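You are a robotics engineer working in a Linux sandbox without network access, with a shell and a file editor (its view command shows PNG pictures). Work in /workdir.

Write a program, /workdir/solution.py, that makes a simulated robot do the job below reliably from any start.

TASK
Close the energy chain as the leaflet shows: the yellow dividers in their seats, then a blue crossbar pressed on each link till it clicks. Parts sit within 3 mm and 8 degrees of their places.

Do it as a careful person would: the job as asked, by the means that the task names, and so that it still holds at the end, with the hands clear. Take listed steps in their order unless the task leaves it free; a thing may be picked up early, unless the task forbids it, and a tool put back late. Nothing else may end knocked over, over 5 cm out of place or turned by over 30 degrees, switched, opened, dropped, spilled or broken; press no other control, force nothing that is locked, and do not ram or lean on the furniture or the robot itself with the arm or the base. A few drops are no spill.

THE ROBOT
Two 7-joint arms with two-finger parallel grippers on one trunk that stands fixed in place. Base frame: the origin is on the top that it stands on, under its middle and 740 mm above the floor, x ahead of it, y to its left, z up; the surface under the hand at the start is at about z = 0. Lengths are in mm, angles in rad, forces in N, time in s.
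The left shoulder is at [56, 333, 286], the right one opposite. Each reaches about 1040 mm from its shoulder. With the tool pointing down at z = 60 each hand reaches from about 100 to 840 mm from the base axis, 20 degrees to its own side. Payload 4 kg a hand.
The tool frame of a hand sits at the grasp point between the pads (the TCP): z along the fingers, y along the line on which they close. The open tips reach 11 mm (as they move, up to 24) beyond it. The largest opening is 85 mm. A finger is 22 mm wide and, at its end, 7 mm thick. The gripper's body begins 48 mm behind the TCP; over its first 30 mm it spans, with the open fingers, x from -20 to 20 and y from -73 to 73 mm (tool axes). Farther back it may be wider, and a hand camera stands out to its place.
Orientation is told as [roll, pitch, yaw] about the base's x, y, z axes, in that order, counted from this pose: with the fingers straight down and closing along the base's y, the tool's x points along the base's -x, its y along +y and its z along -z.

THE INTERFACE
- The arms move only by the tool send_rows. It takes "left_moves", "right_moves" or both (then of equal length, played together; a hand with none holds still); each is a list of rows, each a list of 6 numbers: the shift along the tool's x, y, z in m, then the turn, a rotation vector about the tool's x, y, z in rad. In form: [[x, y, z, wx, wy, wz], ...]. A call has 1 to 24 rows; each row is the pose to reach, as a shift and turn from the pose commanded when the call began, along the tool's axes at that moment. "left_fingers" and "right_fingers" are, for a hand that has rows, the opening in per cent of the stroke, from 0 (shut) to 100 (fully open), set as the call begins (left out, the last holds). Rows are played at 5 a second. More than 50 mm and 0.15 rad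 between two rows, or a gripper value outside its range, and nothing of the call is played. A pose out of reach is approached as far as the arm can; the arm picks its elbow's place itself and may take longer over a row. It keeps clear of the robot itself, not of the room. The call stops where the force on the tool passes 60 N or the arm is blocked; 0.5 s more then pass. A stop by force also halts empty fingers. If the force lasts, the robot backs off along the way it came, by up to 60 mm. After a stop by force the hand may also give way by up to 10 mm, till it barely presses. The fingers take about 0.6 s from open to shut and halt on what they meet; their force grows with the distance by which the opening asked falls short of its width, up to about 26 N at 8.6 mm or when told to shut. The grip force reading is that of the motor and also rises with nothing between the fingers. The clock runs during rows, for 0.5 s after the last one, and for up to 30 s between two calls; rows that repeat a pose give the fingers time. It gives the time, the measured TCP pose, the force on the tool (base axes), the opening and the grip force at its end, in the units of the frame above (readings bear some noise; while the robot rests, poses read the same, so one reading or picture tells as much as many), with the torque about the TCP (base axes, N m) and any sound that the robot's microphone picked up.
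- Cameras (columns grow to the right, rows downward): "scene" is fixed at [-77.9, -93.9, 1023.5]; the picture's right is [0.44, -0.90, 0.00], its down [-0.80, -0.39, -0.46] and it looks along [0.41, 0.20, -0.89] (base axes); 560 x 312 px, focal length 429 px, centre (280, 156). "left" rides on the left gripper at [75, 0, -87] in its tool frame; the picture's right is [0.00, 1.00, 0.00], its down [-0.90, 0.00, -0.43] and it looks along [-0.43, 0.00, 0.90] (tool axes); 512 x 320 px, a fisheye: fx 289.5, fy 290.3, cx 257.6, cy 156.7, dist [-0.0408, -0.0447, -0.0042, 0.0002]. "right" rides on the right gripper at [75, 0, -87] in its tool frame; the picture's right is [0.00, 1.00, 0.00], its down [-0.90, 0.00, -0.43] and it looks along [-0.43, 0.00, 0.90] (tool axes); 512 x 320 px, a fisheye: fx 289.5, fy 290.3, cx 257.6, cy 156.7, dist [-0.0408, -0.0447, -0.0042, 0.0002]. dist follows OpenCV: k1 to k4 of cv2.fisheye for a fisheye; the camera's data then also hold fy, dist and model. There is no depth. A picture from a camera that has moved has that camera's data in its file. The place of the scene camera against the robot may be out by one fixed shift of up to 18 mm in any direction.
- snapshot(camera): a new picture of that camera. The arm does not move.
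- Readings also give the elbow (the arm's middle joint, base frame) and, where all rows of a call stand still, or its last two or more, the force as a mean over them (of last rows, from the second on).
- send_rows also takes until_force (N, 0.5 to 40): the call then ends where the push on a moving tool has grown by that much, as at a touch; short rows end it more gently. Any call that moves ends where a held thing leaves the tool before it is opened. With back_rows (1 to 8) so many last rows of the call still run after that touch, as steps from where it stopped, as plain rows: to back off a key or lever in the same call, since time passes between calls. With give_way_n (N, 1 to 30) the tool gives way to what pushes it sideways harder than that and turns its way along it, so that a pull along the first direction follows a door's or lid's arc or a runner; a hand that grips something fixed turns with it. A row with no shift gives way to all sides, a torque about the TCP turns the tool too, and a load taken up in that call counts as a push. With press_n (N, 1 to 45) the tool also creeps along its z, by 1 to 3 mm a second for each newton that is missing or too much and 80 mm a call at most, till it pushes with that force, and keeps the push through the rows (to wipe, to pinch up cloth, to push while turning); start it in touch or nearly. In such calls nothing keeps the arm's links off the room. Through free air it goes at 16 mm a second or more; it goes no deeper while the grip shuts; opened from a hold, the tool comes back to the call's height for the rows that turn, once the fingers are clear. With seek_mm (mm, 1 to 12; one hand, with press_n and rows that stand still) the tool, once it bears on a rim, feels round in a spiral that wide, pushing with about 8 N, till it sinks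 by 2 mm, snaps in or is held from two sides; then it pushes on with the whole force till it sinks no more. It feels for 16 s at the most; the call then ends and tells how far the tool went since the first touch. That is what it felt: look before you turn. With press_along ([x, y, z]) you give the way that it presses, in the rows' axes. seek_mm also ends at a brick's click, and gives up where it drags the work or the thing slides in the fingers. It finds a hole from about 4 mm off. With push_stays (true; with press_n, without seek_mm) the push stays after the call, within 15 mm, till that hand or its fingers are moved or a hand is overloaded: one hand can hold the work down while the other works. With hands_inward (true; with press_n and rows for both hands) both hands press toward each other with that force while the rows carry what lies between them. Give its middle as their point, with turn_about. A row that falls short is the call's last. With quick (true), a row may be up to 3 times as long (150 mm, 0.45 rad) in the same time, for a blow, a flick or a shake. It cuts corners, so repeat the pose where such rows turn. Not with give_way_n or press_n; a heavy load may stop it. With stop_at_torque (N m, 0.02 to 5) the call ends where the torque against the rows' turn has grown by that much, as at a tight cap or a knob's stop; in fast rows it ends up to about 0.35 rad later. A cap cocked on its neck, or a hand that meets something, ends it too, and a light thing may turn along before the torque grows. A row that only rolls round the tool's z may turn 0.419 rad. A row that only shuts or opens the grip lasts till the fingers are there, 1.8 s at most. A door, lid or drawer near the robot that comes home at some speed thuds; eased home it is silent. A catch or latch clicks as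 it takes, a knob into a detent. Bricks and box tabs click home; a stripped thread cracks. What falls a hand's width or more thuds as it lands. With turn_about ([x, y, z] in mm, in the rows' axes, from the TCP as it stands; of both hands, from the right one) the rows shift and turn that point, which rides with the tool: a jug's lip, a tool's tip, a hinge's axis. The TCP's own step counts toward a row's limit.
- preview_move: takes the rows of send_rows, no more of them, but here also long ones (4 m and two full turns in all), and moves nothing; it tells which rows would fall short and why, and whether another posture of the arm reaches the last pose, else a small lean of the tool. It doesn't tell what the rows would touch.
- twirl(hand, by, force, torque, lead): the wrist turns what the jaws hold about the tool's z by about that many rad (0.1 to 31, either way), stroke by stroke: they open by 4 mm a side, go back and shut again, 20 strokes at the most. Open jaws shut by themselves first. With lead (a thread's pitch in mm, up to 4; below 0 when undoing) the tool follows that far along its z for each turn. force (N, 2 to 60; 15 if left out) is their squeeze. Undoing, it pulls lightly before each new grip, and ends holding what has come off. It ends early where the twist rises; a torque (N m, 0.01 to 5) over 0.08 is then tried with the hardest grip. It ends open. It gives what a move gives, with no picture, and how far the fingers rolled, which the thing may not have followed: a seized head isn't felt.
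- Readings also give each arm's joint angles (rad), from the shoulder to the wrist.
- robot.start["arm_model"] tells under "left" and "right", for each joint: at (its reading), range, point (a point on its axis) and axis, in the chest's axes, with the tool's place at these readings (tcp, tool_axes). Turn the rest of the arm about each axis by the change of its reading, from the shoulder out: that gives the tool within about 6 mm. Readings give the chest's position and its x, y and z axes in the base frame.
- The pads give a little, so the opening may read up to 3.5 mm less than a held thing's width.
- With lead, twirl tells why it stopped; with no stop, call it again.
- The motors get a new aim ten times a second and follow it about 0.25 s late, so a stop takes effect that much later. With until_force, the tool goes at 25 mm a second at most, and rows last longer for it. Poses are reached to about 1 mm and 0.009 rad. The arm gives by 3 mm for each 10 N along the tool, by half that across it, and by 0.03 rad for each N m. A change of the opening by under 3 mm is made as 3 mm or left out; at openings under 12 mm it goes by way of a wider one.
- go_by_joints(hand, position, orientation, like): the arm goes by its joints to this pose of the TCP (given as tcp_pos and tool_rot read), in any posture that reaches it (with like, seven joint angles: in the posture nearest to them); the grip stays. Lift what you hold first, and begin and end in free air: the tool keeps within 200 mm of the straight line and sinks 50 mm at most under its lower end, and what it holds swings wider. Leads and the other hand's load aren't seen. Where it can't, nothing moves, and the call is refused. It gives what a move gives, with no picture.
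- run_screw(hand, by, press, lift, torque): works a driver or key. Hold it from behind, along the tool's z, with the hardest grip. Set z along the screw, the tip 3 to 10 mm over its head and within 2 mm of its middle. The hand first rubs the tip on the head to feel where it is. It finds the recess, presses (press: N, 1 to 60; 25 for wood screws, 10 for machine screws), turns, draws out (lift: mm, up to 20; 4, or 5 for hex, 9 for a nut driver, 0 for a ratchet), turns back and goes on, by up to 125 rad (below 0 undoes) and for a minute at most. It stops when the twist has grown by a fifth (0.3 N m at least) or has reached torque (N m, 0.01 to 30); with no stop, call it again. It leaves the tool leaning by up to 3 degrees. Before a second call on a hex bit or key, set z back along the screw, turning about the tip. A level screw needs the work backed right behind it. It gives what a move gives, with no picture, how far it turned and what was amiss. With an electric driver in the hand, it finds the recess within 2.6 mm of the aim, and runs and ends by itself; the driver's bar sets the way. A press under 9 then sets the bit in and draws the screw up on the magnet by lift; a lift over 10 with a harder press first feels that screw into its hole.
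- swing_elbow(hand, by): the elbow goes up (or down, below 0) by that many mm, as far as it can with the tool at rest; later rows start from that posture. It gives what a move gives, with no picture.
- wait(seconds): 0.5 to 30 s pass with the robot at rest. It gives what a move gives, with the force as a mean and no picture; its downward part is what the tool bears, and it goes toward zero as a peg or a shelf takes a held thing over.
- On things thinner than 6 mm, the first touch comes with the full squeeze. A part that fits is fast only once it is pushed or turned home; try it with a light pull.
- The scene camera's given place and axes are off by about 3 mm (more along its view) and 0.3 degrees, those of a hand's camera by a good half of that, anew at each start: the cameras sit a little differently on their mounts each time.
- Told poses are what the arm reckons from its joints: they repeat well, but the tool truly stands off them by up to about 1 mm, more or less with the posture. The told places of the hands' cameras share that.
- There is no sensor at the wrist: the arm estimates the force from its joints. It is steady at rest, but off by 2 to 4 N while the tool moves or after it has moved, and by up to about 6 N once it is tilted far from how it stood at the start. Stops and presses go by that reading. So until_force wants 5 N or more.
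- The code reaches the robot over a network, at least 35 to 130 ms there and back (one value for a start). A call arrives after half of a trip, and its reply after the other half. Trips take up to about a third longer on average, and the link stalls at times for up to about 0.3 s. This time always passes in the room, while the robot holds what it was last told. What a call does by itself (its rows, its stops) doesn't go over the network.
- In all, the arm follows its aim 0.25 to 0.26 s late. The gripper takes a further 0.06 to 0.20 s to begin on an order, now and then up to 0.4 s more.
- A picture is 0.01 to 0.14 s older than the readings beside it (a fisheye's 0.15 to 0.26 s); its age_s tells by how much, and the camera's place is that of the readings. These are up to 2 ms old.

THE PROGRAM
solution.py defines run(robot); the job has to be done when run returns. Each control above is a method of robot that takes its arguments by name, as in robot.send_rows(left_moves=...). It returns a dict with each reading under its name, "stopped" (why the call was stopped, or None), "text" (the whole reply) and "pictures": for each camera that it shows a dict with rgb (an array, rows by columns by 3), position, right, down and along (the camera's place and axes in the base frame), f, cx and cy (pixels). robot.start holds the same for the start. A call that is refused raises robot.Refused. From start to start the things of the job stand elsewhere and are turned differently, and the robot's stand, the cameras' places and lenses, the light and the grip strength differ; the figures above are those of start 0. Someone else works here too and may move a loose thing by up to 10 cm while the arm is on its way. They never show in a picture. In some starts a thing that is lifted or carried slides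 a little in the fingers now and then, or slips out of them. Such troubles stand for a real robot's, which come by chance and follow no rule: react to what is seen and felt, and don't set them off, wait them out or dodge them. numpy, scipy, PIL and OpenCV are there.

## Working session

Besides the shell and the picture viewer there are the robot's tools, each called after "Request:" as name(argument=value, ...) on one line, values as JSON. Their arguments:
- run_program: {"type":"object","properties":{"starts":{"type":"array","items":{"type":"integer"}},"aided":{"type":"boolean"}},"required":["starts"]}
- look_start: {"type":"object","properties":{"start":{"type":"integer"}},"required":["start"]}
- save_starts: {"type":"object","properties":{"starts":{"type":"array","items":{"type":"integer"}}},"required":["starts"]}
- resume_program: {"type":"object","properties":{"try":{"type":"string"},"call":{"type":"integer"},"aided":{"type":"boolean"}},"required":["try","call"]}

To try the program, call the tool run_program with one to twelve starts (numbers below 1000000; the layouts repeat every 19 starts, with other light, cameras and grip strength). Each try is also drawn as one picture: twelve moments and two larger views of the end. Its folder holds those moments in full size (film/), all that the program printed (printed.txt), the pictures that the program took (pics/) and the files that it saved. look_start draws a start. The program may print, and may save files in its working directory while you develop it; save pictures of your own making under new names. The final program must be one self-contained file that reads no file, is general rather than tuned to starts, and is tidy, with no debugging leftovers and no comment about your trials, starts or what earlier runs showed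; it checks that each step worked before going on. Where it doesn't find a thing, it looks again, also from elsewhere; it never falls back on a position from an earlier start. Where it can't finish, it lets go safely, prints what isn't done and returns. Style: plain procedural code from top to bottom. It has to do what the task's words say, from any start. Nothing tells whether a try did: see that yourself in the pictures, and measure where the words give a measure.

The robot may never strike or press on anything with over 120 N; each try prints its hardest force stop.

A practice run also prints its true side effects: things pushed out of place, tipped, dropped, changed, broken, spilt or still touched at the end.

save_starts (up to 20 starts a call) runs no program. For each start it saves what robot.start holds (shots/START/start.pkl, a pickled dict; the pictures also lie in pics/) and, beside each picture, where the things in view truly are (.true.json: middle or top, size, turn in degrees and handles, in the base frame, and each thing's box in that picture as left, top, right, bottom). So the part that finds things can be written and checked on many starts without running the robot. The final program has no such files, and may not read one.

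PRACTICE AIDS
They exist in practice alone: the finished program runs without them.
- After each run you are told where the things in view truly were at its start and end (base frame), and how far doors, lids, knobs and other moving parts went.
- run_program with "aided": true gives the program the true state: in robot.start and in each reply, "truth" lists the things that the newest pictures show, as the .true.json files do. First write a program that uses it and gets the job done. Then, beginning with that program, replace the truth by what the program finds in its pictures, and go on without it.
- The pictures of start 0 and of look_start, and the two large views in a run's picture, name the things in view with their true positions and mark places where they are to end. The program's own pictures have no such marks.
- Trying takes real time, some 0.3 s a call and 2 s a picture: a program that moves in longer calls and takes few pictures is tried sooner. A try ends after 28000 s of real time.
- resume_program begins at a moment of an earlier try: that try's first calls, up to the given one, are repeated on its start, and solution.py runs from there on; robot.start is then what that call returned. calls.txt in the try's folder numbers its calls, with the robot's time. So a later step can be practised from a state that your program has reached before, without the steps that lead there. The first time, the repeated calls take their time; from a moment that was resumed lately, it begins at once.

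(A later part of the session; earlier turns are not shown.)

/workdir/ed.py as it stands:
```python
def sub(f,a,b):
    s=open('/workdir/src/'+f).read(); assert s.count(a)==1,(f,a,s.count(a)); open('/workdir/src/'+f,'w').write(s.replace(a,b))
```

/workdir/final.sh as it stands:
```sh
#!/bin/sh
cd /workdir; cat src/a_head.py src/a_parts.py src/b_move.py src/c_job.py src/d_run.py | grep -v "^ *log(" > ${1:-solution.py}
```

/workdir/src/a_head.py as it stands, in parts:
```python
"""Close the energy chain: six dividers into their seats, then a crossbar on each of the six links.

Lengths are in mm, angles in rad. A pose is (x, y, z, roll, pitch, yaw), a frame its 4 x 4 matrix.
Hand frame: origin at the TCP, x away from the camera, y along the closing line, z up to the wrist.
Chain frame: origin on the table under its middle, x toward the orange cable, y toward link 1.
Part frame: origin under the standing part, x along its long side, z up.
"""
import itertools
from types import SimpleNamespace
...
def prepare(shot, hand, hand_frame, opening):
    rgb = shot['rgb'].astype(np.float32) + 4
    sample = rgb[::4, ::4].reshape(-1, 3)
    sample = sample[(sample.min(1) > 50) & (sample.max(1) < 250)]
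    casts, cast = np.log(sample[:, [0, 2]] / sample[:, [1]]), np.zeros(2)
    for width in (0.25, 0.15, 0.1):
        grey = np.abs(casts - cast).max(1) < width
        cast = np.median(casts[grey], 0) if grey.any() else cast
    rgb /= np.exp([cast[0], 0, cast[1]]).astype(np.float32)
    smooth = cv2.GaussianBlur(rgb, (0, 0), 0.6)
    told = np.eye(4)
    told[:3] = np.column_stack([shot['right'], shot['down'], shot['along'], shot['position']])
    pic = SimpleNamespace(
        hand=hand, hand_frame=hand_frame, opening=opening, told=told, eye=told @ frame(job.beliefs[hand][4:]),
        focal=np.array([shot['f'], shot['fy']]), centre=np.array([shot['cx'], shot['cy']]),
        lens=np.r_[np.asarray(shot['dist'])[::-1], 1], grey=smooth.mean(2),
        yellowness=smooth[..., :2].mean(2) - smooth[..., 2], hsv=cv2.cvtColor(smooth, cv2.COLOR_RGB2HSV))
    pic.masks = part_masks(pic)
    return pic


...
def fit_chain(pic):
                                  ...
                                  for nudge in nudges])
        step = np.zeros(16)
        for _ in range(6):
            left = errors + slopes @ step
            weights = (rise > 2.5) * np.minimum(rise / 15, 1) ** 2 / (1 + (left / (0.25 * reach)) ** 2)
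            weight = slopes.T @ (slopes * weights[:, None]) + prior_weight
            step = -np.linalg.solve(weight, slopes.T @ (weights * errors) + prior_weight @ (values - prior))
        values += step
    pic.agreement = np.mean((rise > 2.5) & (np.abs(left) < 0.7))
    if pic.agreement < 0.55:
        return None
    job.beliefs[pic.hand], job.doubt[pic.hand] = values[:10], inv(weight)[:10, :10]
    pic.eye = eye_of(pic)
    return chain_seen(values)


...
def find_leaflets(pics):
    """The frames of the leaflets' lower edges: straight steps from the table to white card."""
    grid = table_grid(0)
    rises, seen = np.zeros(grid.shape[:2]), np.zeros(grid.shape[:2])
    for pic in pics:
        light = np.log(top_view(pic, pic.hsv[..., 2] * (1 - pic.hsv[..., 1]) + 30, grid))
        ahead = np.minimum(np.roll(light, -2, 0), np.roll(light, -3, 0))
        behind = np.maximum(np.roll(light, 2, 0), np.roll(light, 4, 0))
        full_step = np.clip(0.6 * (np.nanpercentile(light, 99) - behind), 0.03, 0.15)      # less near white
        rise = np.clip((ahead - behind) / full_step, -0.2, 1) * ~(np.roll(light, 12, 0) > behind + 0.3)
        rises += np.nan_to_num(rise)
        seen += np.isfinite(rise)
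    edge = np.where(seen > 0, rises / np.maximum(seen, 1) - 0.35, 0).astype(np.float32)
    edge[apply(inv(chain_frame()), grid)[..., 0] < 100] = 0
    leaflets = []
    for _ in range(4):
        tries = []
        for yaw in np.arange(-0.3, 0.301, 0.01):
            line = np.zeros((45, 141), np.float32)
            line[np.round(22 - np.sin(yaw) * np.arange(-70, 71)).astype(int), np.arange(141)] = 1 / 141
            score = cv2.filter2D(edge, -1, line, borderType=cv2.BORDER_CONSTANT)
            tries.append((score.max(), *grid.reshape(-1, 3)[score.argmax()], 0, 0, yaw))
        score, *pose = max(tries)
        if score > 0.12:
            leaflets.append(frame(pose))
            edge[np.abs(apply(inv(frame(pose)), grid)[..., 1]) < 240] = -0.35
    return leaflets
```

```bash
cd /workdir && python3 - <<'E'
from ed import sub
sub('a_head.py',"""    pic.agreement = np.mean((rise > 2.5) & (np.abs(left) < 0.7))
    if pic.agreement < 0.55:
""","""    if np.mean((rise > 2.5) & (np.abs(left) < 0.7)) < 0.55:
""")
sub('a_head.py',"""    sample = rgb[::4, ::4].reshape(-1, 3)
    sample = sample[(sample.min(1) > 50) & (sample.max(1) < 250)]
    casts, cast = np.log(sample[:, [0, 2]] / sample[:, [1]]), np.zeros(2)
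""","""    colours = rgb[::4, ::4].reshape(-1, 3)
    colours = colours[(colours.min(1) > 50) & (colours.max(1) < 250)]
    casts, cast = np.log(colours[:, [0, 2]] / colours[:, [1]]), np.zeros(2)
""")
sub('a_head.py',"""on each of the six links.

""","""on each of the six links.

The hand cameras survey the table, and models of the chain and the parts are fitted to their pictures. Each part is
looked at again, gripped, measured in the hand, lowered by touch and seen in its seat; each crossbar is pressed till
it clicks. A part that was moved or has slipped is searched for and, if it can't go straight to its seat, set down
on the table and gripped anew.

""")
sub('a_head.py','''    """The frames of the leaflets' lower edges: straight steps from the table to white card."""''',
'''    """The frames of the leaflets' lower edges: straight steps from plain table to white card, side by side."""''')
E
mkdir -p old/v21 && cp src/*.py old/v21/ && sh final.sh && python3 -c "
import ast;s=open('solution.py').read();ast.parse(s);print(max(map(len,s.split('\n'))))" && head -14 solution.py && tail -36 solution.py && md5sum solution.py
```

```text
120
"""Close the energy chain: six dividers into their seats, then a crossbar on each of the six links.

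The hand cameras survey the table, and models of the chain and the parts are fitted to their pictures. Each part is
looked at again, gripped, measured in the hand, lowered by touch and seen in its seat; each crossbar is pressed till
it clicks. A part that was moved or has slipped is searched for and, if it can't go straight to its seat, set down
on the table and gripped anew.

Lengths are in mm, angles in rad. A pose is (x, y, z, roll, pitch, yaw), a frame its 4 x 4 matrix.
Hand frame: origin at the TCP, x away from the camera, y along the closing line, z up to the wrist.
Chain frame: origin on the table under its middle, x toward the orange cable, y toward link 1.
Part frame: origin under the standing part, x along its long side, z up.
"""
import itertools
from types import SimpleNamespace
        part = choose_part(kind, open_seats(kind))
        if not advance(part, open_seats(kind)[0]):
            forget([part])
    else:
        return search(kind)
    return True


def run(robot):
    job.robot, job.now, job.hand, job.dice = robot, robot.start, 'right', np.random.default_rng(0)
    job.calibrated, job.failed, job.load = set(), {hand: [] for hand in HANDS}, np.zeros((0, 4))
    job.leaflets, job.parts, job.seated = [], [], set()
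    job.pressed, job.clicks, job.disturbed = {}, 0, True

    for x in (320, 260, 380):
        believe((x, 0, 0, 0))
        pics = survey(x)
        if find_chain(pics):
            break
    else:
        print('Not done: the chain was not found, so no part was set.')
        return
    job.leaflets = find_leaflets(pics)
    for pic in pics:
        pic.eye = eye_of(pic)
        note_parts(pic)

    most, idle = 0, 0
    while idle < PATIENCE and next_step():
        idle = 0 if len(job.seated) > most else idle + 1
        most = max(most, len(job.seated))
    park(job.hand)

    undone = [f'a divider of link {number // 2 * 2 + 1} is not in its seat' for number in open_seats('divider')]
    undone += [f'link {number + 1} has no crossbar clicked on' for number in range(6) if not job.pressed.get(number)]
    print('Not done: ' + '; '.join(undone) if undone else 'Done: six dividers seated, six crossbars clicked on.')
c3d508118b95cf117371680c314b887c  solution.py
```

Request:
run_program(starts=[55,56,57,58,59,60,61,62,63,64,65,66])

```text
start 55: the program ran to its end; ended at 418 s after 298 calls; force stops 0; side effects: none; picture: runs/021_start55/film.png
truly, at the start (base frame, mm): chain divider middle [417.0, 261.0, 15.0], turned 4.0 degrees; chain divider middle [191.0, 158.0, 15.0], turned -172.0 degrees; chain divider middle [196.0, 296.0, 15.0], turned 39.0 degrees; chain divider middle [177.0, -159.0, 15.0], turned 12.0 degrees; chain divider middle [424.0, 387.0, 15.0], turned -143.0 degrees; chain divider middle [462.0, -4.0, 15.0], turned 62.0 degrees; crossbar middle [261.0, 423.0, 8.0], turned -170.0 degrees; crossbar middle [137.0, 214.0, 8.0], turned 153.0 degrees; crossbar middle [441.0, 171.0, 8.0], turned -105.0 degrees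; crossbar middle [124.0, 73.0, 8.0], turned 47.0 degrees; crossbar middle [384.0, -111.0, 8.0], turned 60.0 degrees; crossbar middle [437.0, 58.0, 8.0], turned -115.0 degrees; energy chain leaflet middle [616.0, 137.0, 133.0], turned -90.0 degrees; cone dish middle [510.0, 576.0, 11.0], turned -90.0 degrees; cone dish middle [375.0, 576.0, 11.0], turned -90.0 degrees; thumb nut middle [475.0, 683.0, 10.0], turned -90.0 degrees
truly, at the end (base frame, mm): chain divider middle [323.0, 293.0, 28.0], turned 90.0 degrees; chain divider middle [297.0, 292.0, 28.0], turned 90.0 degrees; chain divider middle [297.0, 72.0, 28.0], turned 90.0 degrees; chain divider middle [323.0, 73.0, 28.0], turned 90.0 degrees; crossbar middle [310.0, 182.0, 43.0], turned 90.0 degrees; crossbar middle [310.0, 127.0, 43.0], turned -90.0 degrees; crossbar middle [310.0, 238.0, 43.0], turned -90.0 degrees; crossbar middle [310.0, 17.0, 43.0], turned -90.0 degrees; crossbar middle [310.0, 72.0, 43.0], turned 90.0 degrees; crossbar middle [310.0, 292.0, 43.0], turned -90.0 degrees; steel tension disc middle [403.0, -423.0, 38.0], turned -90.0 degrees; steel tension disc middle [403.0, -359.0, 38.0], turned -90.0 degrees; brass tension disc middle [467.0, -423.0, 38.0], turned -90.0 degrees; brass tension disc middle [467.0, -359.0, 38.0], turned -90.0 degrees; peg board middle [435.0, -455.0, 22.0], turned -90.0 degrees; tension spring middle [380.0, -260.0, 12.0], turned -90.0 degrees
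Done: six dividers seated, six crossbars clicked on.

start 56: the program ran to its end; ended at 451 s after 336 calls; force stops 0; side effects: none; picture: runs/021_start56/film.png
truly, at the start (base frame, mm): chain divider middle [184.0, 155.0, 15.0], turned 89.0 degrees; chain divider middle [208.0, -9.0, 15.0], turned 135.0 degrees; chain divider middle [166.0, 296.0, 15.0], turned 59.0 degrees; chain divider middle [220.0, -184.0, 15.0], turned 105.0 degrees; chain divider middle [347.0, 401.0, 15.0], turned -28.0 degrees; chain divider middle [180.0, 84.0, 15.0], turned -124.0 degrees; crossbar middle [438.0, 366.0, 8.0], turned -144.0 degrees; crossbar middle [458.0, 152.0, 8.0], turned -80.0 degrees; crossbar middle [334.0, -88.0, 8.0], turned -77.0 degrees; crossbar middle [466.0, 101.0, 8.0], turned -88.0 degrees; crossbar middle [114.0, -2.0, 8.0], turned -103.0 degrees; crossbar middle [477.0, -120.0, 8.0], turned 180.0 degrees; cone dish middle [510.0, 576.0, 11.0], turned -90.0 degrees; cone dish middle [375.0, 576.0, 11.0], turned -90.0 degrees; tension spring middle [380.0, -205.0, 12.0], turned -90.0 degrees; thumb nut middle [475.0, 683.0, 10.0], turned -90.0 degrees
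truly, at the end (base frame, mm): chain divider middle [323.0, 293.0, 28.0], turned 90.0 degrees; chain divider middle [297.0, 183.0, 28.0], turned 90.0 degrees; chain divider middle [297.0, 293.0, 28.0], turned 90.0 degrees; chain divider middle [297.0, 73.0, 28.0], turned 90.0 degrees; chain divider middle [323.0, 72.0, 28.0], turned -90.0 degrees; chain divider middle [323.0, 182.0, 28.0], turned -90.0 degrees; crossbar middle [310.0, 237.0, 43.0], turned -90.0 degrees; crossbar middle [310.0, 182.0, 43.0], turned -90.0 degrees; crossbar middle [310.0, 73.0, 43.0], turned 90.0 degrees; crossbar middle [310.0, 292.0, 43.0], turned -90.0 degrees; crossbar middle [310.0, 128.0, 43.0], turned 90.0 degrees; crossbar middle [310.0, 18.0, 43.0], turned -90.0 degrees; steel tension disc middle [403.0, -423.0, 38.0], turned -90.0 degrees; steel tension disc middle [403.0, -359.0, 38.0], turned -90.0 degrees; brass tension disc middle [467.0, -423.0, 38.0], turned -90.0 degrees; brass tension disc middle [467.0, -359.0, 38.0], turned -90.0 degrees
Done: six dividers seated, six crossbars clicked on.

start 57: the program ran to its end; ended at 462 s after 328 calls; force stops 0; side effects: none; picture: runs/021_start57/film.png
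truly, at the start (base frame, mm): chain divider middle [458.0, 351.0, 15.0], turned -22.0 degrees; chain divider middle [294.0, -155.0, 15.0], turned -103.0 degrees; chain divider middle [198.0, 303.0, 15.0], turned 158.0 degrees; chain divider middle [564.0, -154.0, 15.0], turned 70.0 degrees; chain divider middle [223.0, 376.0, 15.0], turned -116.0 degrees; chain divider middle [513.0, -143.0, 15.0], turned -134.0 degrees; crossbar middle [119.0, 212.0, 8.0], turned -68.0 degrees; crossbar middle [445.0, 204.0, 8.0], turned -78.0 degrees; crossbar middle [420.0, 33.0, 8.0], turned -159.0 degrees; crossbar middle [149.0, 58.0, 8.0], turned -90.0 degrees; crossbar middle [167.0, 117.0, 8.0], turned 60.0 degrees; crossbar middle [421.0, -104.0, 8.0], turned -17.0 degrees; cone dish middle [375.0, 526.0, 11.0], turned -90.0 degrees; cone dish middle [510.0, 526.0, 11.0], turned -90.0 degrees; energy chain leaflet middle [629.0, 105.0, 133.0], turned -90.0 degrees; thumb nut middle [475.0, 633.0, 10.0], turned -90.0 degrees
truly, at the end (base frame, mm): chain divider middle [323.0, 132.0, 28.0], turned -90.0 degrees; chain divider middle [297.0, 133.0, 28.0], turned -90.0 degrees; chain divider middle [323.0, 243.0, 28.0], turned -90.0 degrees; chain divider middle [297.0, 22.0, 28.0], turned 90.0 degrees; chain divider middle [297.0, 242.0, 28.0], turned -90.0 degrees; chain divider middle [323.0, 23.0, 28.0], turned -90.0 degrees; crossbar middle [310.0, -32.0, 43.0], turned -90.0 degrees; crossbar middle [310.0, 188.0, 43.0], turned -90.0 degrees; crossbar middle [310.0, 243.0, 43.0], turned -90.0 degrees; crossbar middle [310.0, 133.0, 43.0], turned -90.0 degrees; crossbar middle [310.0, 78.0, 43.0], turned -90.0 degrees; crossbar middle [310.0, 23.0, 43.0], turned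 -90.0 degrees; steel tension disc middle [403.0, -409.0, 38.0], turned -90.0 degrees; steel tension disc middle [403.0, -473.0, 38.0], turned -90.0 degrees; brass tension disc middle [467.0, -409.0, 38.0], turned -90.0 degrees; brass tension disc middle [467.0, -473.0, 38.0], turned -90.0 degrees
Done: six dividers seated, six crossbars clicked on.

start 58: the program ran to its end; ended at 422 s after 313 calls; force stops 0; side effects: none; picture: runs/021_start58/film.png
truly, at the start (base frame, mm): chain divider middle [166.0, 166.0, 15.0], turned 108.0 degrees; chain divider middle [211.0, 211.0, 15.0], turned -158.0 degrees; chain divider middle [401.0, 311.0, 15.0], turned 166.0 degrees; chain divider middle [391.0, -160.0, 15.0], turned -86.0 degrees; chain divider middle [210.0, 284.0, 15.0], turned 121.0 degrees; chain divider middle [316.0, -94.0, 15.0], turned -36.0 degrees; crossbar middle [451.0, 211.0, 8.0], turned -128.0 degrees; crossbar middle [392.0, 447.0, 8.0], turned 149.0 degrees; crossbar middle [463.0, 336.0, 8.0], turned -151.0 degrees; crossbar middle [456.0, 108.0, 8.0], turned -26.0 degrees; crossbar middle [497.0, -86.0, 8.0], turned -120.0 degrees; crossbar middle [127.0, 80.0, 8.0], turned -53.0 degrees; tension spring middle [435.0, -205.0, 12.0], turned -90.0 degrees; tension spring middle [380.0, -205.0, 12.0], turned -90.0 degrees; tension spring middle [435.0, -260.0, 12.0], turned -90.0 degrees; spacer bush middle [310.0, -205.0, 8.0], turned -90.0 degrees
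truly, at the end (base frame, mm): chain divider middle [297.0, 182.0, 28.0], turned 90.0 degrees; chain divider middle [324.0, 293.0, 28.0], turned -90.0 degrees; chain divider middle [324.0, 183.0, 28.0], turned 90.0 degrees; chain divider middle [297.0, 73.0, 28.0], turned -90.0 degrees; chain divider middle [297.0, 293.0, 28.0], turned -90.0 degrees; chain divider middle [323.0, 73.0, 28.0], turned -90.0 degrees; crossbar middle [310.0, 293.0, 43.0], turned -90.0 degrees; crossbar middle [310.0, 183.0, 43.0], turned 90.0 degrees; crossbar middle [310.0, 238.0, 43.0], turned -90.0 degrees; crossbar middle [310.0, 128.0, 43.0], turned 90.0 degrees; crossbar middle [310.0, 18.0, 43.0], turned -90.0 degrees; crossbar middle [310.0, 73.0, 43.0], turned -90.0 degrees; steel tension disc middle [403.0, -423.0, 38.0], turned -90.0 degrees; steel tension disc middle [403.0, -359.0, 38.0], turned -90.0 degrees; brass tension disc middle [467.0, -423.0, 38.0], turned -90.0 degrees; brass tension disc middle [467.0, -359.0, 38.0], turned -90.0 degrees
Done: six dividers seated, six crossbars clicked on.

start 59: the program ran to its end; ended at 562 s after 377 calls; force stops 0; side effects: none; picture: runs/021_start59/film.png
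truly, at the start (base frame, mm): chain divider middle [548.0, 529.0, 15.0], turned 10.0 degrees; chain divider middle [366.0, -71.0, 15.0], turned 86.0 degrees; chain divider middle [514.0, 487.0, 15.0], turned -84.0 degrees; chain divider middle [212.0, -32.0, 15.0], turned -149.0 degrees; chain divider middle [410.0, 362.0, 15.0], turned -174.0 degrees; chain divider middle [419.0, 69.0, 15.0], turned 98.0 degrees; crossbar middle [411.0, 450.0, 8.0], turned 170.0 degrees; crossbar middle [96.0, 460.0, 8.0], turned 175.0 degrees; crossbar middle [195.0, 365.0, 8.0], turned -116.0 degrees; crossbar middle [342.0, 543.0, 8.0], turned -163.0 degrees; crossbar middle [119.0, 180.0, 8.0], turned 9.0 degrees; crossbar middle [191.0, 193.0, 8.0], turned 25.0 degrees; tension spring middle [380.0, -105.0, 12.0], turned -90.0 degrees; tension spring middle [435.0, -105.0, 12.0], turned -90.0 degrees; spacer bush middle [310.0, -105.0, 8.0], turned -90.0 degrees; cone dish middle [510.0, 676.0, 11.0], turned -90.0 degrees
truly, at the end (base frame, mm): chain divider middle [323.0, 172.0, 28.0], turned -90.0 degrees; chain divider middle [297.0, 173.0, 28.0], turned 90.0 degrees; crossbar middle [310.0, 393.0, 43.0], turned 90.0 degrees; crossbar middle [310.0, 118.0, 43.0], turned -90.0 degrees; crossbar middle [310.0, 283.0, 43.0], turned 90.0 degrees; crossbar middle [310.0, 338.0, 43.0], turned -90.0 degrees; crossbar middle [310.0, 173.0, 43.0], turned -90.0 degrees; crossbar middle [310.0, 228.0, 43.0], turned -90.0 degrees; steel tension disc middle [403.0, -323.0, 38.0], turned -90.0 degrees; brass tension disc middle [467.0, -323.0, 38.0], turned -90.0 degrees; steel tension disc middle [403.0, -259.0, 38.0], turned -90.0 degrees; peg board middle [435.0, -355.0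, 22.0], turned -90.0 degrees; brass tension disc middle [467.0, -259.0, 38.0], turned -90.0 degrees; cone dish middle [240.0, 676.0, 11.0], turned -90.0 degrees; thread tension leaflet middle [629.0, -355.0, 133.0], turned -90.0 degrees; cone dish middle [375.0, 676.0, 11.0], turned -90.0 degrees
Done: six dividers seated, six crossbars clicked on.

start 60: the program ran to its end; ended at 392 s after 293 calls; force stops 0; side effects: none; picture: runs/021_start60/film.png
truly, at the start (base frame, mm): chain divider middle [133.0, 124.0, 15.0], turned 47.0 degrees; chain divider middle [440.0, -8.0, 15.0], turned 33.0 degrees; chain divider middle [415.0, 400.0, 15.0], turned -23.0 degrees; chain divider middle [245.0, -193.0, 15.0], turned 149.0 degrees; chain divider middle [129.0, 166.0, 15.0], turned -143.0 degrees; chain divider middle [66.0, -61.0, 15.0], turned -78.0 degrees; crossbar middle [286.0, 374.0, 8.0], turned 165.0 degrees; crossbar middle [403.0, 270.0, 8.0], turned 54.0 degrees; crossbar middle [421.0, 165.0, 8.0], turned -116.0 degrees; crossbar middle [397.0, 63.0, 8.0], turned 68.0 degrees; crossbar middle [384.0, -88.0, 8.0], turned 5.0 degrees; crossbar middle [426.0, -177.0, 8.0], turned 107.0 degrees; cone dish middle [460.0, 526.0, 11.0], turned -90.0 degrees; cone dish middle [325.0, 526.0, 11.0], turned -90.0 degrees; thumb nut middle [425.0, 633.0, 10.0], turned -90.0 degrees; energy chain leaflet middle [580.0, 114.0, 133.0], turned -90.0 degrees
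truly, at the end (base frame, mm): chain divider middle [247.0, 243.0, 28.0], turned 90.0 degrees; chain divider middle [247.0, 132.0, 28.0], turned 90.0 degrees; chain divider middle [273.0, 132.0, 28.0], turned -90.0 degrees; chain divider middle [247.0, 22.0, 28.0], turned 90.0 degrees; chain divider middle [273.0, 243.0, 28.0], turned -90.0 degrees; chain divider middle [273.0, 22.0, 28.0], turned -90.0 degrees; crossbar middle [260.0, 188.0, 43.0], turned 90.0 degrees; crossbar middle [260.0, -32.0, 43.0], turned 90.0 degrees; crossbar middle [260.0, 133.0, 43.0], turned -90.0 degrees; crossbar middle [260.0, 78.0, 43.0], turned 90.0 degrees; crossbar middle [260.0, 23.0, 43.0], turned 90.0 degrees; crossbar middle [260.0, 243.0, 43.0], turned 90.0 degrees; steel tension disc middle [353.0, -409.0, 38.0], turned -90.0 degrees; brass tension disc middle [417.0, -409.0, 38.0], turned -90.0 degrees; steel tension disc middle [353.0, -473.0, 38.0], turned -90.0 degrees; brass tension disc middle [417.0, -473.0, 38.0], turned -90.0 degrees
Done: six dividers seated, six crossbars clicked on.

start 61: the program ran to its end; ended at 417 s after 301 calls; force stops 0; side effects: none; picture: runs/021_start61/film.png
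truly, at the start (base frame, mm): chain divider middle [143.0, 314.0, 15.0], turned -61.0 degrees; chain divider middle [410.0, 175.0, 15.0], turned 60.0 degrees; chain divider middle [410.0, 607.0, 15.0], turned -37.0 degrees; chain divider middle [415.0, 249.0, 15.0], turned -151.0 degrees; chain divider middle [180.0, 612.0, 15.0], turned -115.0 degrees; chain divider middle [346.0, 26.0, 15.0], turned 50.0 degrees; crossbar middle [113.0, 545.0, 8.0], turned 116.0 degrees; crossbar middle [468.0, 397.0, 8.0], turned 11.0 degrees; crossbar middle [191.0, 487.0, 8.0], turned -169.0 degrees; crossbar middle [466.0, 302.0, 8.0], turned -82.0 degrees; crossbar middle [97.0, 226.0, 8.0], turned -94.0 degrees; crossbar middle [407.0, 62.0, 8.0], turned 165.0 degrees; tension spring middle [380.0, -5.0, 12.0], turned -90.0 degrees; cone dish middle [375.0, 776.0, 11.0], turned -90.0 degrees; cone dish middle [510.0, 776.0, 11.0], turned -90.0 degrees; tension spring middle [435.0, -5.0, 12.0], turned -90.0 degrees
truly, at the end (base frame, mm): chain divider middle [297.0, 383.0, 28.0], turned 90.0 degrees; chain divider middle [297.0, 493.0, 28.0], turned 90.0 degrees; chain divider middle [323.0, 492.0, 28.0], turned -90.0 degrees; chain divider middle [323.0, 382.0, 28.0], turned 90.0 degrees; crossbar middle [310.0, 327.0, 43.0], turned 90.0 degrees; crossbar middle [310.0, 382.0, 43.0], turned 90.0 degrees; crossbar middle [310.0, 438.0, 43.0], turned 90.0 degrees; crossbar middle [310.0, 492.0, 43.0], turned -90.0 degrees; crossbar middle [310.0, 217.0, 43.0], turned -90.0 degrees; crossbar middle [310.0, 272.0, 43.0], turned -90.0 degrees; cone dish middle [240.0, 776.0, 11.0], turned -90.0 degrees; steel tension disc middle [403.0, -223.0, 38.0], turned -90.0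 degrees; brass tension disc middle [467.0, -223.0, 38.0], turned -90.0 degrees; peg board middle [435.0, -255.0, 22.0], turned -90.0 degrees; thread tension leaflet middle [629.0, -255.0, 133.0], turned -90.0 degrees; steel tension disc middle [403.0, -159.0, 38.0], turned -90.0 degrees
Done: six dividers seated, six crossbars clicked on.

start 62: the program ran to its end; ended at 411 s after 303 calls; force stops 0; side effects: none; picture: runs/021_start62/film.png
truly, at the start (base frame, mm): chain divider middle [92.0, 256.0, 15.0], turned 137.0 degrees; chain divider middle [101.0, 3.0, 15.0], turned -5.0 degrees; chain divider middle [144.0, 34.0, 15.0], turned 106.0 degrees; chain divider middle [238.0, -152.0, 15.0], turned 73.0 degrees; chain divider middle [410.0, 201.0, 15.0], turned 1.0 degrees; chain divider middle [456.0, 74.0, 15.0], turned 28.0 degrees; crossbar middle [400.0, 253.0, 8.0], turned -87.0 degrees; crossbar middle [100.0, 110.0, 8.0], turned -116.0 degrees; crossbar middle [397.0, 142.0, 8.0], turned 89.0 degrees; crossbar middle [301.0, 359.0, 8.0], turned -144.0 degrees; crossbar middle [394.0, 308.0, 8.0], turned -83.0 degrees; crossbar middle [387.0, 50.0, 8.0], turned -40.0 degrees; energy chain leaflet middle [579.0, 105.0, 133.0], turned -90.0 degrees; cone dish middle [325.0, 526.0, 11.0], turned -90.0 degrees; cone dish middle [460.0, 526.0, 11.0], turned -90.0 degrees; thumb nut middle [425.0, 633.0, 10.0], turned -90.0 degrees
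truly, at the end (base frame, mm): chain divider middle [273.0, 132.0, 28.0], turned -90.0 degrees; chain divider middle [273.0, 243.0, 28.0], turned -90.0 degrees; chain divider middle [273.0, 23.0, 28.0], turned -90.0 degrees; chain divider middle [247.0, 243.0, 28.0], turned 90.0 degrees; chain divider middle [247.0, 133.0, 28.0], turned -90.0 degrees; crossbar middle [260.0, 77.0, 43.0], turned -90.0 degrees; crossbar middle [260.0, 22.0, 43.0], turned -90.0 degrees; crossbar middle [260.0, 132.0, 43.0], turned 90.0 degrees; crossbar middle [260.0, 187.0, 43.0], turned -90.0 degrees; crossbar middle [260.0, -33.0, 43.0], turned -90.0 degrees; crossbar middle [260.0, 242.0, 43.0], turned 90.0 degrees; steel tension disc middle [353.0, -409.0, 38.0], turned -90.0 degrees; brass tension disc middle [417.0, -409.0, 38.0], turned -90.0 degrees; steel tension disc middle [353.0, -473.0, 38.0], turned -90.0 degrees; brass tension disc middle [417.0, -473.0, 38.0], turned -90.0 degrees; thread guide bar middle [170.0, 818.0, 18.0], turned -90.0 degrees
Done: six dividers seated, six crossbars clicked on.

start 63: the program ran to its end; ended at 587 s after 397 calls; force stops 0; side effects: none; picture: runs/021_start63/film.png
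truly, at the start (base frame, mm): chain divider middle [220.0, 106.0, 15.0], turned 27.0 degrees; chain divider middle [443.0, 27.0, 15.0], turned -38.0 degrees; chain divider middle [421.0, 242.0, 15.0], turned 18.0 degrees; chain divider middle [406.0, -95.0, 15.0], turned 34.0 degrees; chain divider middle [182.0, 240.0, 15.0], turned 140.0 degrees; chain divider middle [187.0, -37.0, 15.0], turned -108.0 degrees; crossbar middle [152.0, 108.0, 8.0], turned -52.0 degrees; crossbar middle [442.0, 85.0, 8.0], turned 118.0 degrees; crossbar middle [476.0, 198.0, 8.0], turned -30.0 degrees; crossbar middle [432.0, 366.0, 8.0], turned 74.0 degrees; crossbar middle [391.0, -167.0, 8.0], turned -165.0 degrees; crossbar middle [142.0, -95.0, 8.0], turned -124.0 degrees; cone dish middle [510.0, 526.0, 11.0], turned -90.0 degrees; cone dish middle [375.0, 526.0, 11.0], turned -90.0 degrees; thumb nut middle [475.0, 633.0, 10.0], turned -90.0 degrees; thumb nut middle [475.0, 693.0, 10.0], turned -90.0 degrees
truly, at the end (base frame, mm): chain divider middle [296.0, 242.0, 28.0], turned 90.0 degrees; chain divider middle [297.0, 132.0, 28.0], turned -90.0 degrees; chain divider middle [323.0, 133.0, 28.0], turned 90.0 degrees; chain divider middle [297.0, 22.0, 28.0], turned 90.0 degrees; chain divider middle [323.0, 243.0, 28.0], turned -90.0 degrees; chain divider middle [323.0, 22.0, 28.0], turned 90.0 degrees; crossbar middle [310.0, 23.0, 43.0], turned -90.0 degrees; crossbar middle [310.0, 78.0, 43.0], turned -90.0 degrees; crossbar middle [310.0, 133.0, 43.0], turned 90.0 degrees; crossbar middle [310.0, 188.0, 43.0], turned 90.0 degrees; crossbar middle [310.0, 242.0, 43.0], turned -90.0 degrees; crossbar middle [310.0, -32.0, 43.0], turned -90.0 degrees; steel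 tension disc middle [403.0, -409.0, 38.0], turned -90.0 degrees; steel tension disc middle [403.0, -473.0, 38.0], turned -90.0 degrees; brass tension disc middle [467.0, -409.0, 38.0], turned -90.0 degrees; brass tension disc middle [467.0, -473.0, 38.0], turned -90.0 degrees
Done: six dividers seated, six crossbars clicked on.

start 64: the program ran to its end; ended at 434 s after 316 calls; force stops 0; side effects: none; picture: runs/021_start64/film.png
truly, at the start (base frame, mm): chain divider middle [92.0, 685.0, 15.0], turned 0.0 degrees; chain divider middle [124.0, 438.0, 15.0], turned 62.0 degrees; chain divider middle [303.0, 719.0, 15.0], turned 149.0 degrees; chain divider middle [325.0, 199.0, 15.0], turned 108.0 degrees; chain divider middle [114.0, 611.0, 15.0], turned -67.0 degrees; chain divider middle [163.0, 149.0, 15.0], turned -38.0 degrees; crossbar middle [529.0, 714.0, 8.0], turned 77.0 degrees; crossbar middle [416.0, 684.0, 8.0], turned 68.0 degrees; crossbar middle [445.0, 525.0, 8.0], turned -74.0 degrees; crossbar middle [167.0, 529.0, 8.0], turned 109.0 degrees; crossbar middle [483.0, 183.0, 8.0], turned 32.0 degrees; crossbar middle [455.0, 431.0, 8.0], turned 114.0 degrees; tension spring middle [380.0, 40.0, 12.0], turned -90.0 degrees; tension spring middle [380.0, 95.0, 12.0], turned -90.0 degrees; steel tension disc middle [403.0, -59.0, 38.0], turned -90.0 degrees; tension spring middle [435.0, 40.0, 12.0], turned -90.0 degrees
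truly, at the end (base frame, mm): chain divider middle [323.0, 373.0, 28.0], turned 88.0 degrees; chain divider middle [297.0, 483.0, 28.0], turned 90.0 degrees; chain divider middle [297.0, 593.0, 28.0], turned -90.0 degrees; chain divider middle [323.0, 593.0, 28.0], turned -90.0 degrees; chain divider middle [323.0, 483.0, 28.0], turned -90.0 degrees; chain divider middle [297.0, 373.0, 28.0], turned 90.0 degrees; crossbar middle [310.0, 318.0, 43.0], turned -90.0 degrees; crossbar middle [310.0, 538.0, 43.0], turned 90.0 degrees; crossbar middle [310.0, 428.0, 43.0], turned -90.0 degrees; crossbar middle [310.0, 483.0, 43.0], turned 90.0 degrees; crossbar middle [310.0, 373.0, 43.0], turned 90.0 degrees; crossbar middle [310.0, 593.0, 43.0], turned 90.0 degrees; cone dish middle [240.0, 876.0, 11.0], turned -90.0 degrees; steel tension disc middle [403.0, -123.0, 38.0], turned -90.0 degrees; peg board middle [435.0, -155.0, 22.0], turned -90.0 degrees; brass tension disc middle [467.0, -123.0, 38.0], turned -90.0 degrees
Done: six dividers seated, six crossbars clicked on.

start 65: the program ran to its end; ended at 407 s after 301 calls; force stops 0; side effects: none; picture: runs/021_start65/film.png
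truly, at the start (base frame, mm): chain divider middle [325.0, 316.0, 15.0], turned 138.0 degrees; chain divider middle [345.0, 21.0, 15.0], turned 143.0 degrees; chain divider middle [328.0, 397.0, 15.0], turned 86.0 degrees; chain divider middle [290.0, 192.0, 15.0], turned -101.0 degrees; chain divider middle [276.0, 385.0, 15.0], turned -173.0 degrees; chain divider middle [49.0, -85.0, 15.0], turned -22.0 degrees; crossbar middle [94.0, 158.0, 8.0], turned 116.0 degrees; crossbar middle [54.0, 237.0, 8.0], turned 127.0 degrees; crossbar middle [180.0, 419.0, 8.0], turned 96.0 degrees; crossbar middle [347.0, 129.0, 8.0], turned -78.0 degrees; crossbar middle [356.0, 72.0, 8.0], turned -72.0 degrees; crossbar middle [348.0, -122.0, 8.0], turned 136.0 degrees; energy chain leaflet middle [528.0, 155.0, 133.0], turned -89.0 degrees; cone dish middle [410.0, 576.0, 11.0], turned -90.0 degrees; cone dish middle [275.0, 576.0, 11.0], turned -90.0 degrees; thumb nut middle [375.0, 683.0, 10.0], turned -90.0 degrees
truly, at the end (base frame, mm): chain divider middle [223.0, 72.0, 28.0], turned 90.0 degrees; chain divider middle [197.0, 293.0, 28.0], turned 90.0 degrees; chain divider middle [197.0, 73.0, 28.0], turned 90.0 degrees; chain divider middle [223.0, 293.0, 28.0], turned -90.0 degrees; chain divider middle [223.0, 182.0, 28.0], turned 90.0 degrees; chain divider middle [197.0, 182.0, 28.0], turned -90.0 degrees; crossbar middle [210.0, 292.0, 43.0], turned 90.0 degrees; crossbar middle [210.0, 182.0, 43.0], turned 90.0 degrees; crossbar middle [210.0, 237.0, 43.0], turned 90.0 degrees; crossbar middle [210.0, 127.0, 43.0], turned 90.0 degrees; crossbar middle [210.0, 72.0, 43.0], turned 90.0 degrees; crossbar middle [210.0, 17.0, 43.0], turned 90.0 degrees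; thread tension leaflet middle [529.0, -455.0, 133.0], turned -90.0 degrees; brass tension disc middle [367.0, -423.0, 38.0], turned -90.0 degrees; brass tension disc middle [367.0, -359.0, 38.0], turned -90.0 degrees; steel tension disc middle [303.0, -423.0, 38.0], turned -90.0 degrees
Done: six dividers seated, six crossbars clicked on.

start 66: the program ran to its end; ended at 777 s after 509 calls; force stops 0; side effects: none; picture: runs/021_start66/film.png
truly, at the start (base frame, mm): chain divider middle [343.0, 268.0, 15.0], turned -105.0 degrees; chain divider middle [78.0, -39.0, 15.0], turned -27.0 degrees; chain divider middle [166.0, 291.0, 15.0], turned -73.0 degrees; chain divider middle [240.0, -86.0, 15.0], turned 124.0 degrees; chain divider middle [408.0, 246.0, 15.0], turned 140.0 degrees; chain divider middle [177.0, 162.0, 15.0], turned 104.0 degrees; crossbar middle [441.0, 361.0, 8.0], turned 36.0 degrees; crossbar middle [368.0, 390.0, 8.0], turned -178.0 degrees; crossbar middle [415.0, 147.0, 8.0], turned -49.0 degrees; crossbar middle [114.0, 29.0, 8.0], turned -140.0 degrees; crossbar middle [307.0, -108.0, 8.0], turned -40.0 degrees; crossbar middle [413.0, 53.0, 8.0], turned 101.0 degrees; energy chain leaflet middle [574.0, 69.0, 133.0], turned -91.0 degrees; cone dish middle [460.0, 576.0, 11.0], turned -90.0 degrees; cone dish middle [325.0, 576.0, 11.0], turned -90.0 degrees; thumb nut middle [425.0, 683.0, 10.0], turned -90.0 degrees
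truly, at the end (base frame, mm): chain divider middle [273.0, 293.0, 28.0], turned 90.0 degrees; chain divider middle [247.0, 293.0, 28.0], turned -90.0 degrees; chain divider middle [273.0, 73.0, 28.0], turned -90.0 degrees; chain divider middle [247.0, 72.0, 28.0], turned 90.0 degrees; chain divider middle [247.0, 183.0, 28.0], turned 90.0 degrees; chain divider middle [273.0, 182.0, 28.0], turned 90.0 degrees; crossbar middle [260.0, 128.0, 43.0], turned 90.0 degrees; crossbar middle [260.0, 182.0, 43.0], turned -90.0 degrees; crossbar middle [260.0, 237.0, 43.0], turned 90.0 degrees; crossbar middle [260.0, 72.0, 43.0], turned -90.0 degrees; crossbar middle [260.0, 18.0, 43.0], turned 90.0 degrees; crossbar middle [260.0, 292.0, 43.0], turned -90.0 degrees; steel tension disc middle [353.0, -423.0, 38.0], turned -90.0 degrees; brass tension disc middle [417.0, -423.0, 38.0], turned -90.0 degrees; steel tension disc middle [353.0, -359.0, 38.0], turned -90.0 degrees; brass tension disc middle [417.0, -359.0, 38.0], turned -90.0 degrees
Done: six dividers seated, six crossbars clicked on.
```

```bash
cd /workdir && ls runs/021_start59 runs/021_start59/film; ls runs/021_start59/pics | head -8; ls runs/021_start59/pics | wc -l; sed -n '60,66p' runs/021_start59/calls.txt | cut -c1-260; cat runs/021_start*/printed.txt | sort | uniq -c; cat runs/021_start*/calls.txt | grep -o -i "heard[^;]*\|stopped[^;]*\|slip[a-z ]*\|left the[a-z ]*" | sed 's/[0-9]\+/N/g' | cut -c1-90 | sort | uniq -c | sort -rn | head
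```

```text
runs/021_start59:
calls.txt
film
film.png
pics
printed.txt
solution.py

runs/021_start59/film:
00_0s.png
01_27s.png
02_54s.png
03_79s.png
04_104s.png
05_136s.png
06_183s.png
07_235s.png
08_295s.png
09_367s.png
10_457s.png
11_562s.png
000_left.json
000_left.png
000_right.json
000_right.png
000_scene.json
000_scene.png
007_left.json
007_left.png
146
60 88.5 s send_rows
61 88.7 s preview_move
62 91.1 s send_rows
63 92.3 s send_rows
64 92.5 s snapshot
65 93.5 s send_rows
66 95.6 s send_rows
     12 Done: six dividers seated, six crossbars clicked on.
```

View /workdir/runs/021_start59/film.png

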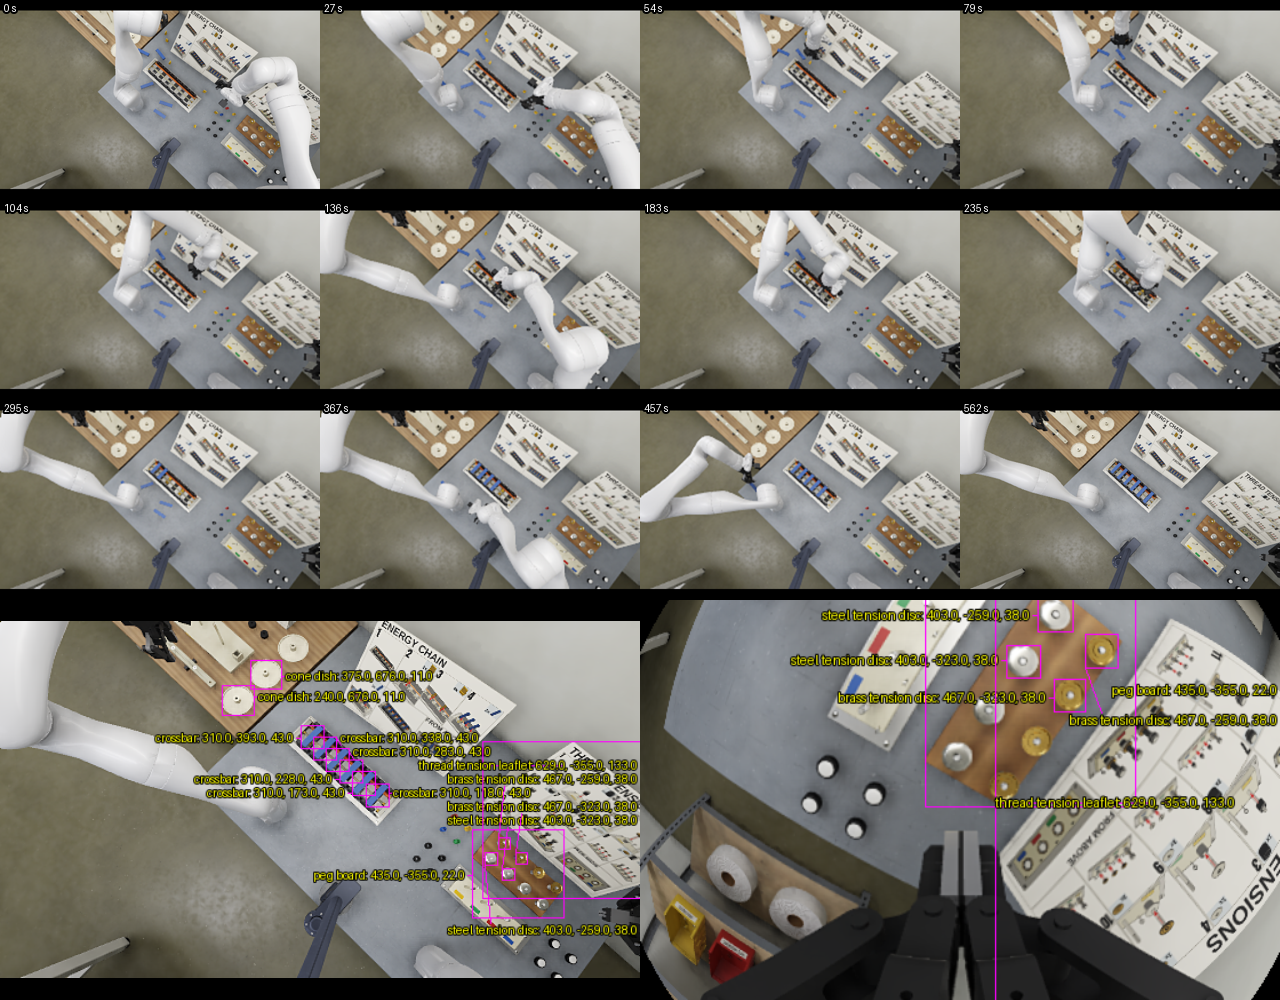

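```bash
cd /workdir; md5sum solution.py; wc -l solution.py; for s in 55 59 61 62; do echo == $s; ls runs/021_start$s/pics/*.png | xargs -n1 basename | tr '\n' ' '; echo; cat runs/021_start$s/printed.txt | tail -5; done
```

```text
c3d508118b95cf117371680c314b887c  solution.py
1512 solution.py
== 55
000_left.png 000_right.png 000_scene.png 007_left.png 011_left.png 014_left.png 020_right.png 023_right.png 027_right.png 030_right.png 034_right.png 038_right.png 041_right.png 046_right.png 057_right.png 063_right.png 067_right.png 076_right.png 083_right.png 086_right.png 096_right.png 102_right.png 105_right.png 115_right.png 122_right.png 128_left.png 132_left.png 135_left.png 140_left.png 150_left.png 156_left.png 159_left.png 168_left.png 174_left.png 177_left.png 182_left.png 185_left.png 189_left.png 192_left.png 197_left.png 200_left.png 209_left.png 214_left.png 222_left.png 230_left.png 236_left.png 243_left.png 252_left.png 257_left.png 269_right.png 279_right.png 285_right.png 292_right.png 301_right.png 306_right.png 315_right.png 324_right.png 330_right.png 
Done: six dividers seated, six crossbars clicked on.
== 59
000_left.png 000_right.png 000_scene.png 007_left.png 011_left.png 014_left.png 020_right.png 023_right.png 027_right.png 030_right.png 037_left.png 042_left.png 047_left.png 057_left.png 063_left.png 068_left.png 078_left.png 084_left.png 089_left.png 098_left.png 104_left.png 110_right.png 114_right.png 117_right.png 121_right.png 130_right.png 136_right.png 143_left.png 153_left.png 158_left.png 162_left.png 171_left.png 176_left.png 179_left.png 184_left.png 187_left.png 191_left.png 194_left.png 199_left.png 202_left.png 211_left.png 216_left.png 224_left.png 233_left.png 238_left.png 249_right.png 259_right.png 264_right.png 272_right.png 281_right.png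 287_right.png 294_right.png 306_right.png 310_right.png 314_right.png 317_right.png 321_right.png 324_right.png 329_right.png 337_right.png 342_right.png 353_left.png 356_left.png 359_left.png 364_left.png 368_left.png 378_left.png 388_right.png 393_right.png 397_right.png 401_right.png 410_right.png 415_right.png 
Done: six dividers seated, six crossbars clicked on.
== 61
000_left.png 000_right.png 000_scene.png 007_left.png 011_left.png 014_left.png 020_right.png 023_right.png 026_right.png 030_right.png 038_left.png 043_left.png 048_left.png 057_left.png 063_left.png 067_left.png 078_left.png 084_left.png 088_left.png 099_left.png 105_left.png 108_left.png 119_left.png 125_left.png 130_left.png 139_left.png 144_left.png 150_right.png 153_right.png 157_right.png 160_right.png 169_right.png 174_right.png 181_left.png 185_left.png 189_left.png 193_left.png 196_left.png 201_left.png 204_left.png 213_left.png 220_left.png 227_left.png 236_left.png 241_left.png 250_left.png 259_left.png 264_left.png 271_left.png 280_left.png 285_left.png 293_left.png 302_left.png 307_left.png 318_right.png 326_right.png 331_right.png 
Done: six dividers seated, six crossbars clicked on.
== 62
000_left.png 000_right.png 000_scene.png 007_left.png 011_left.png 014_left.png 020_right.png 023_right.png 027_right.png 030_right.png 034_right.png 038_right.png 041_right.png 045_right.png 048_right.png 058_right.png 065_right.png 068_right.png 078_right.png 085_right.png 090_right.png 100_right.png 106_right.png 109_right.png 115_right.png 125_right.png 131_right.png 135_right.png 146_right.png 152_right.png 155_right.png 164_right.png 169_right.png 173_right.png 177_right.png 180_right.png 185_right.png 188_right.png 192_right.png 196_right.png 206_right.png 211_right.png 219_right.png 228_right.png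 233_right.png 243_right.png 252_right.png 257_right.png 265_right.png 273_right.png 279_right.png 287_right.png 290_right.png 295_right.png 298_right.png 302_right.png 311_right.png 316_right.png 323_right.png 332_right.png 337_right.png 
Done: six dividers seated, six crossbars clicked on.
```

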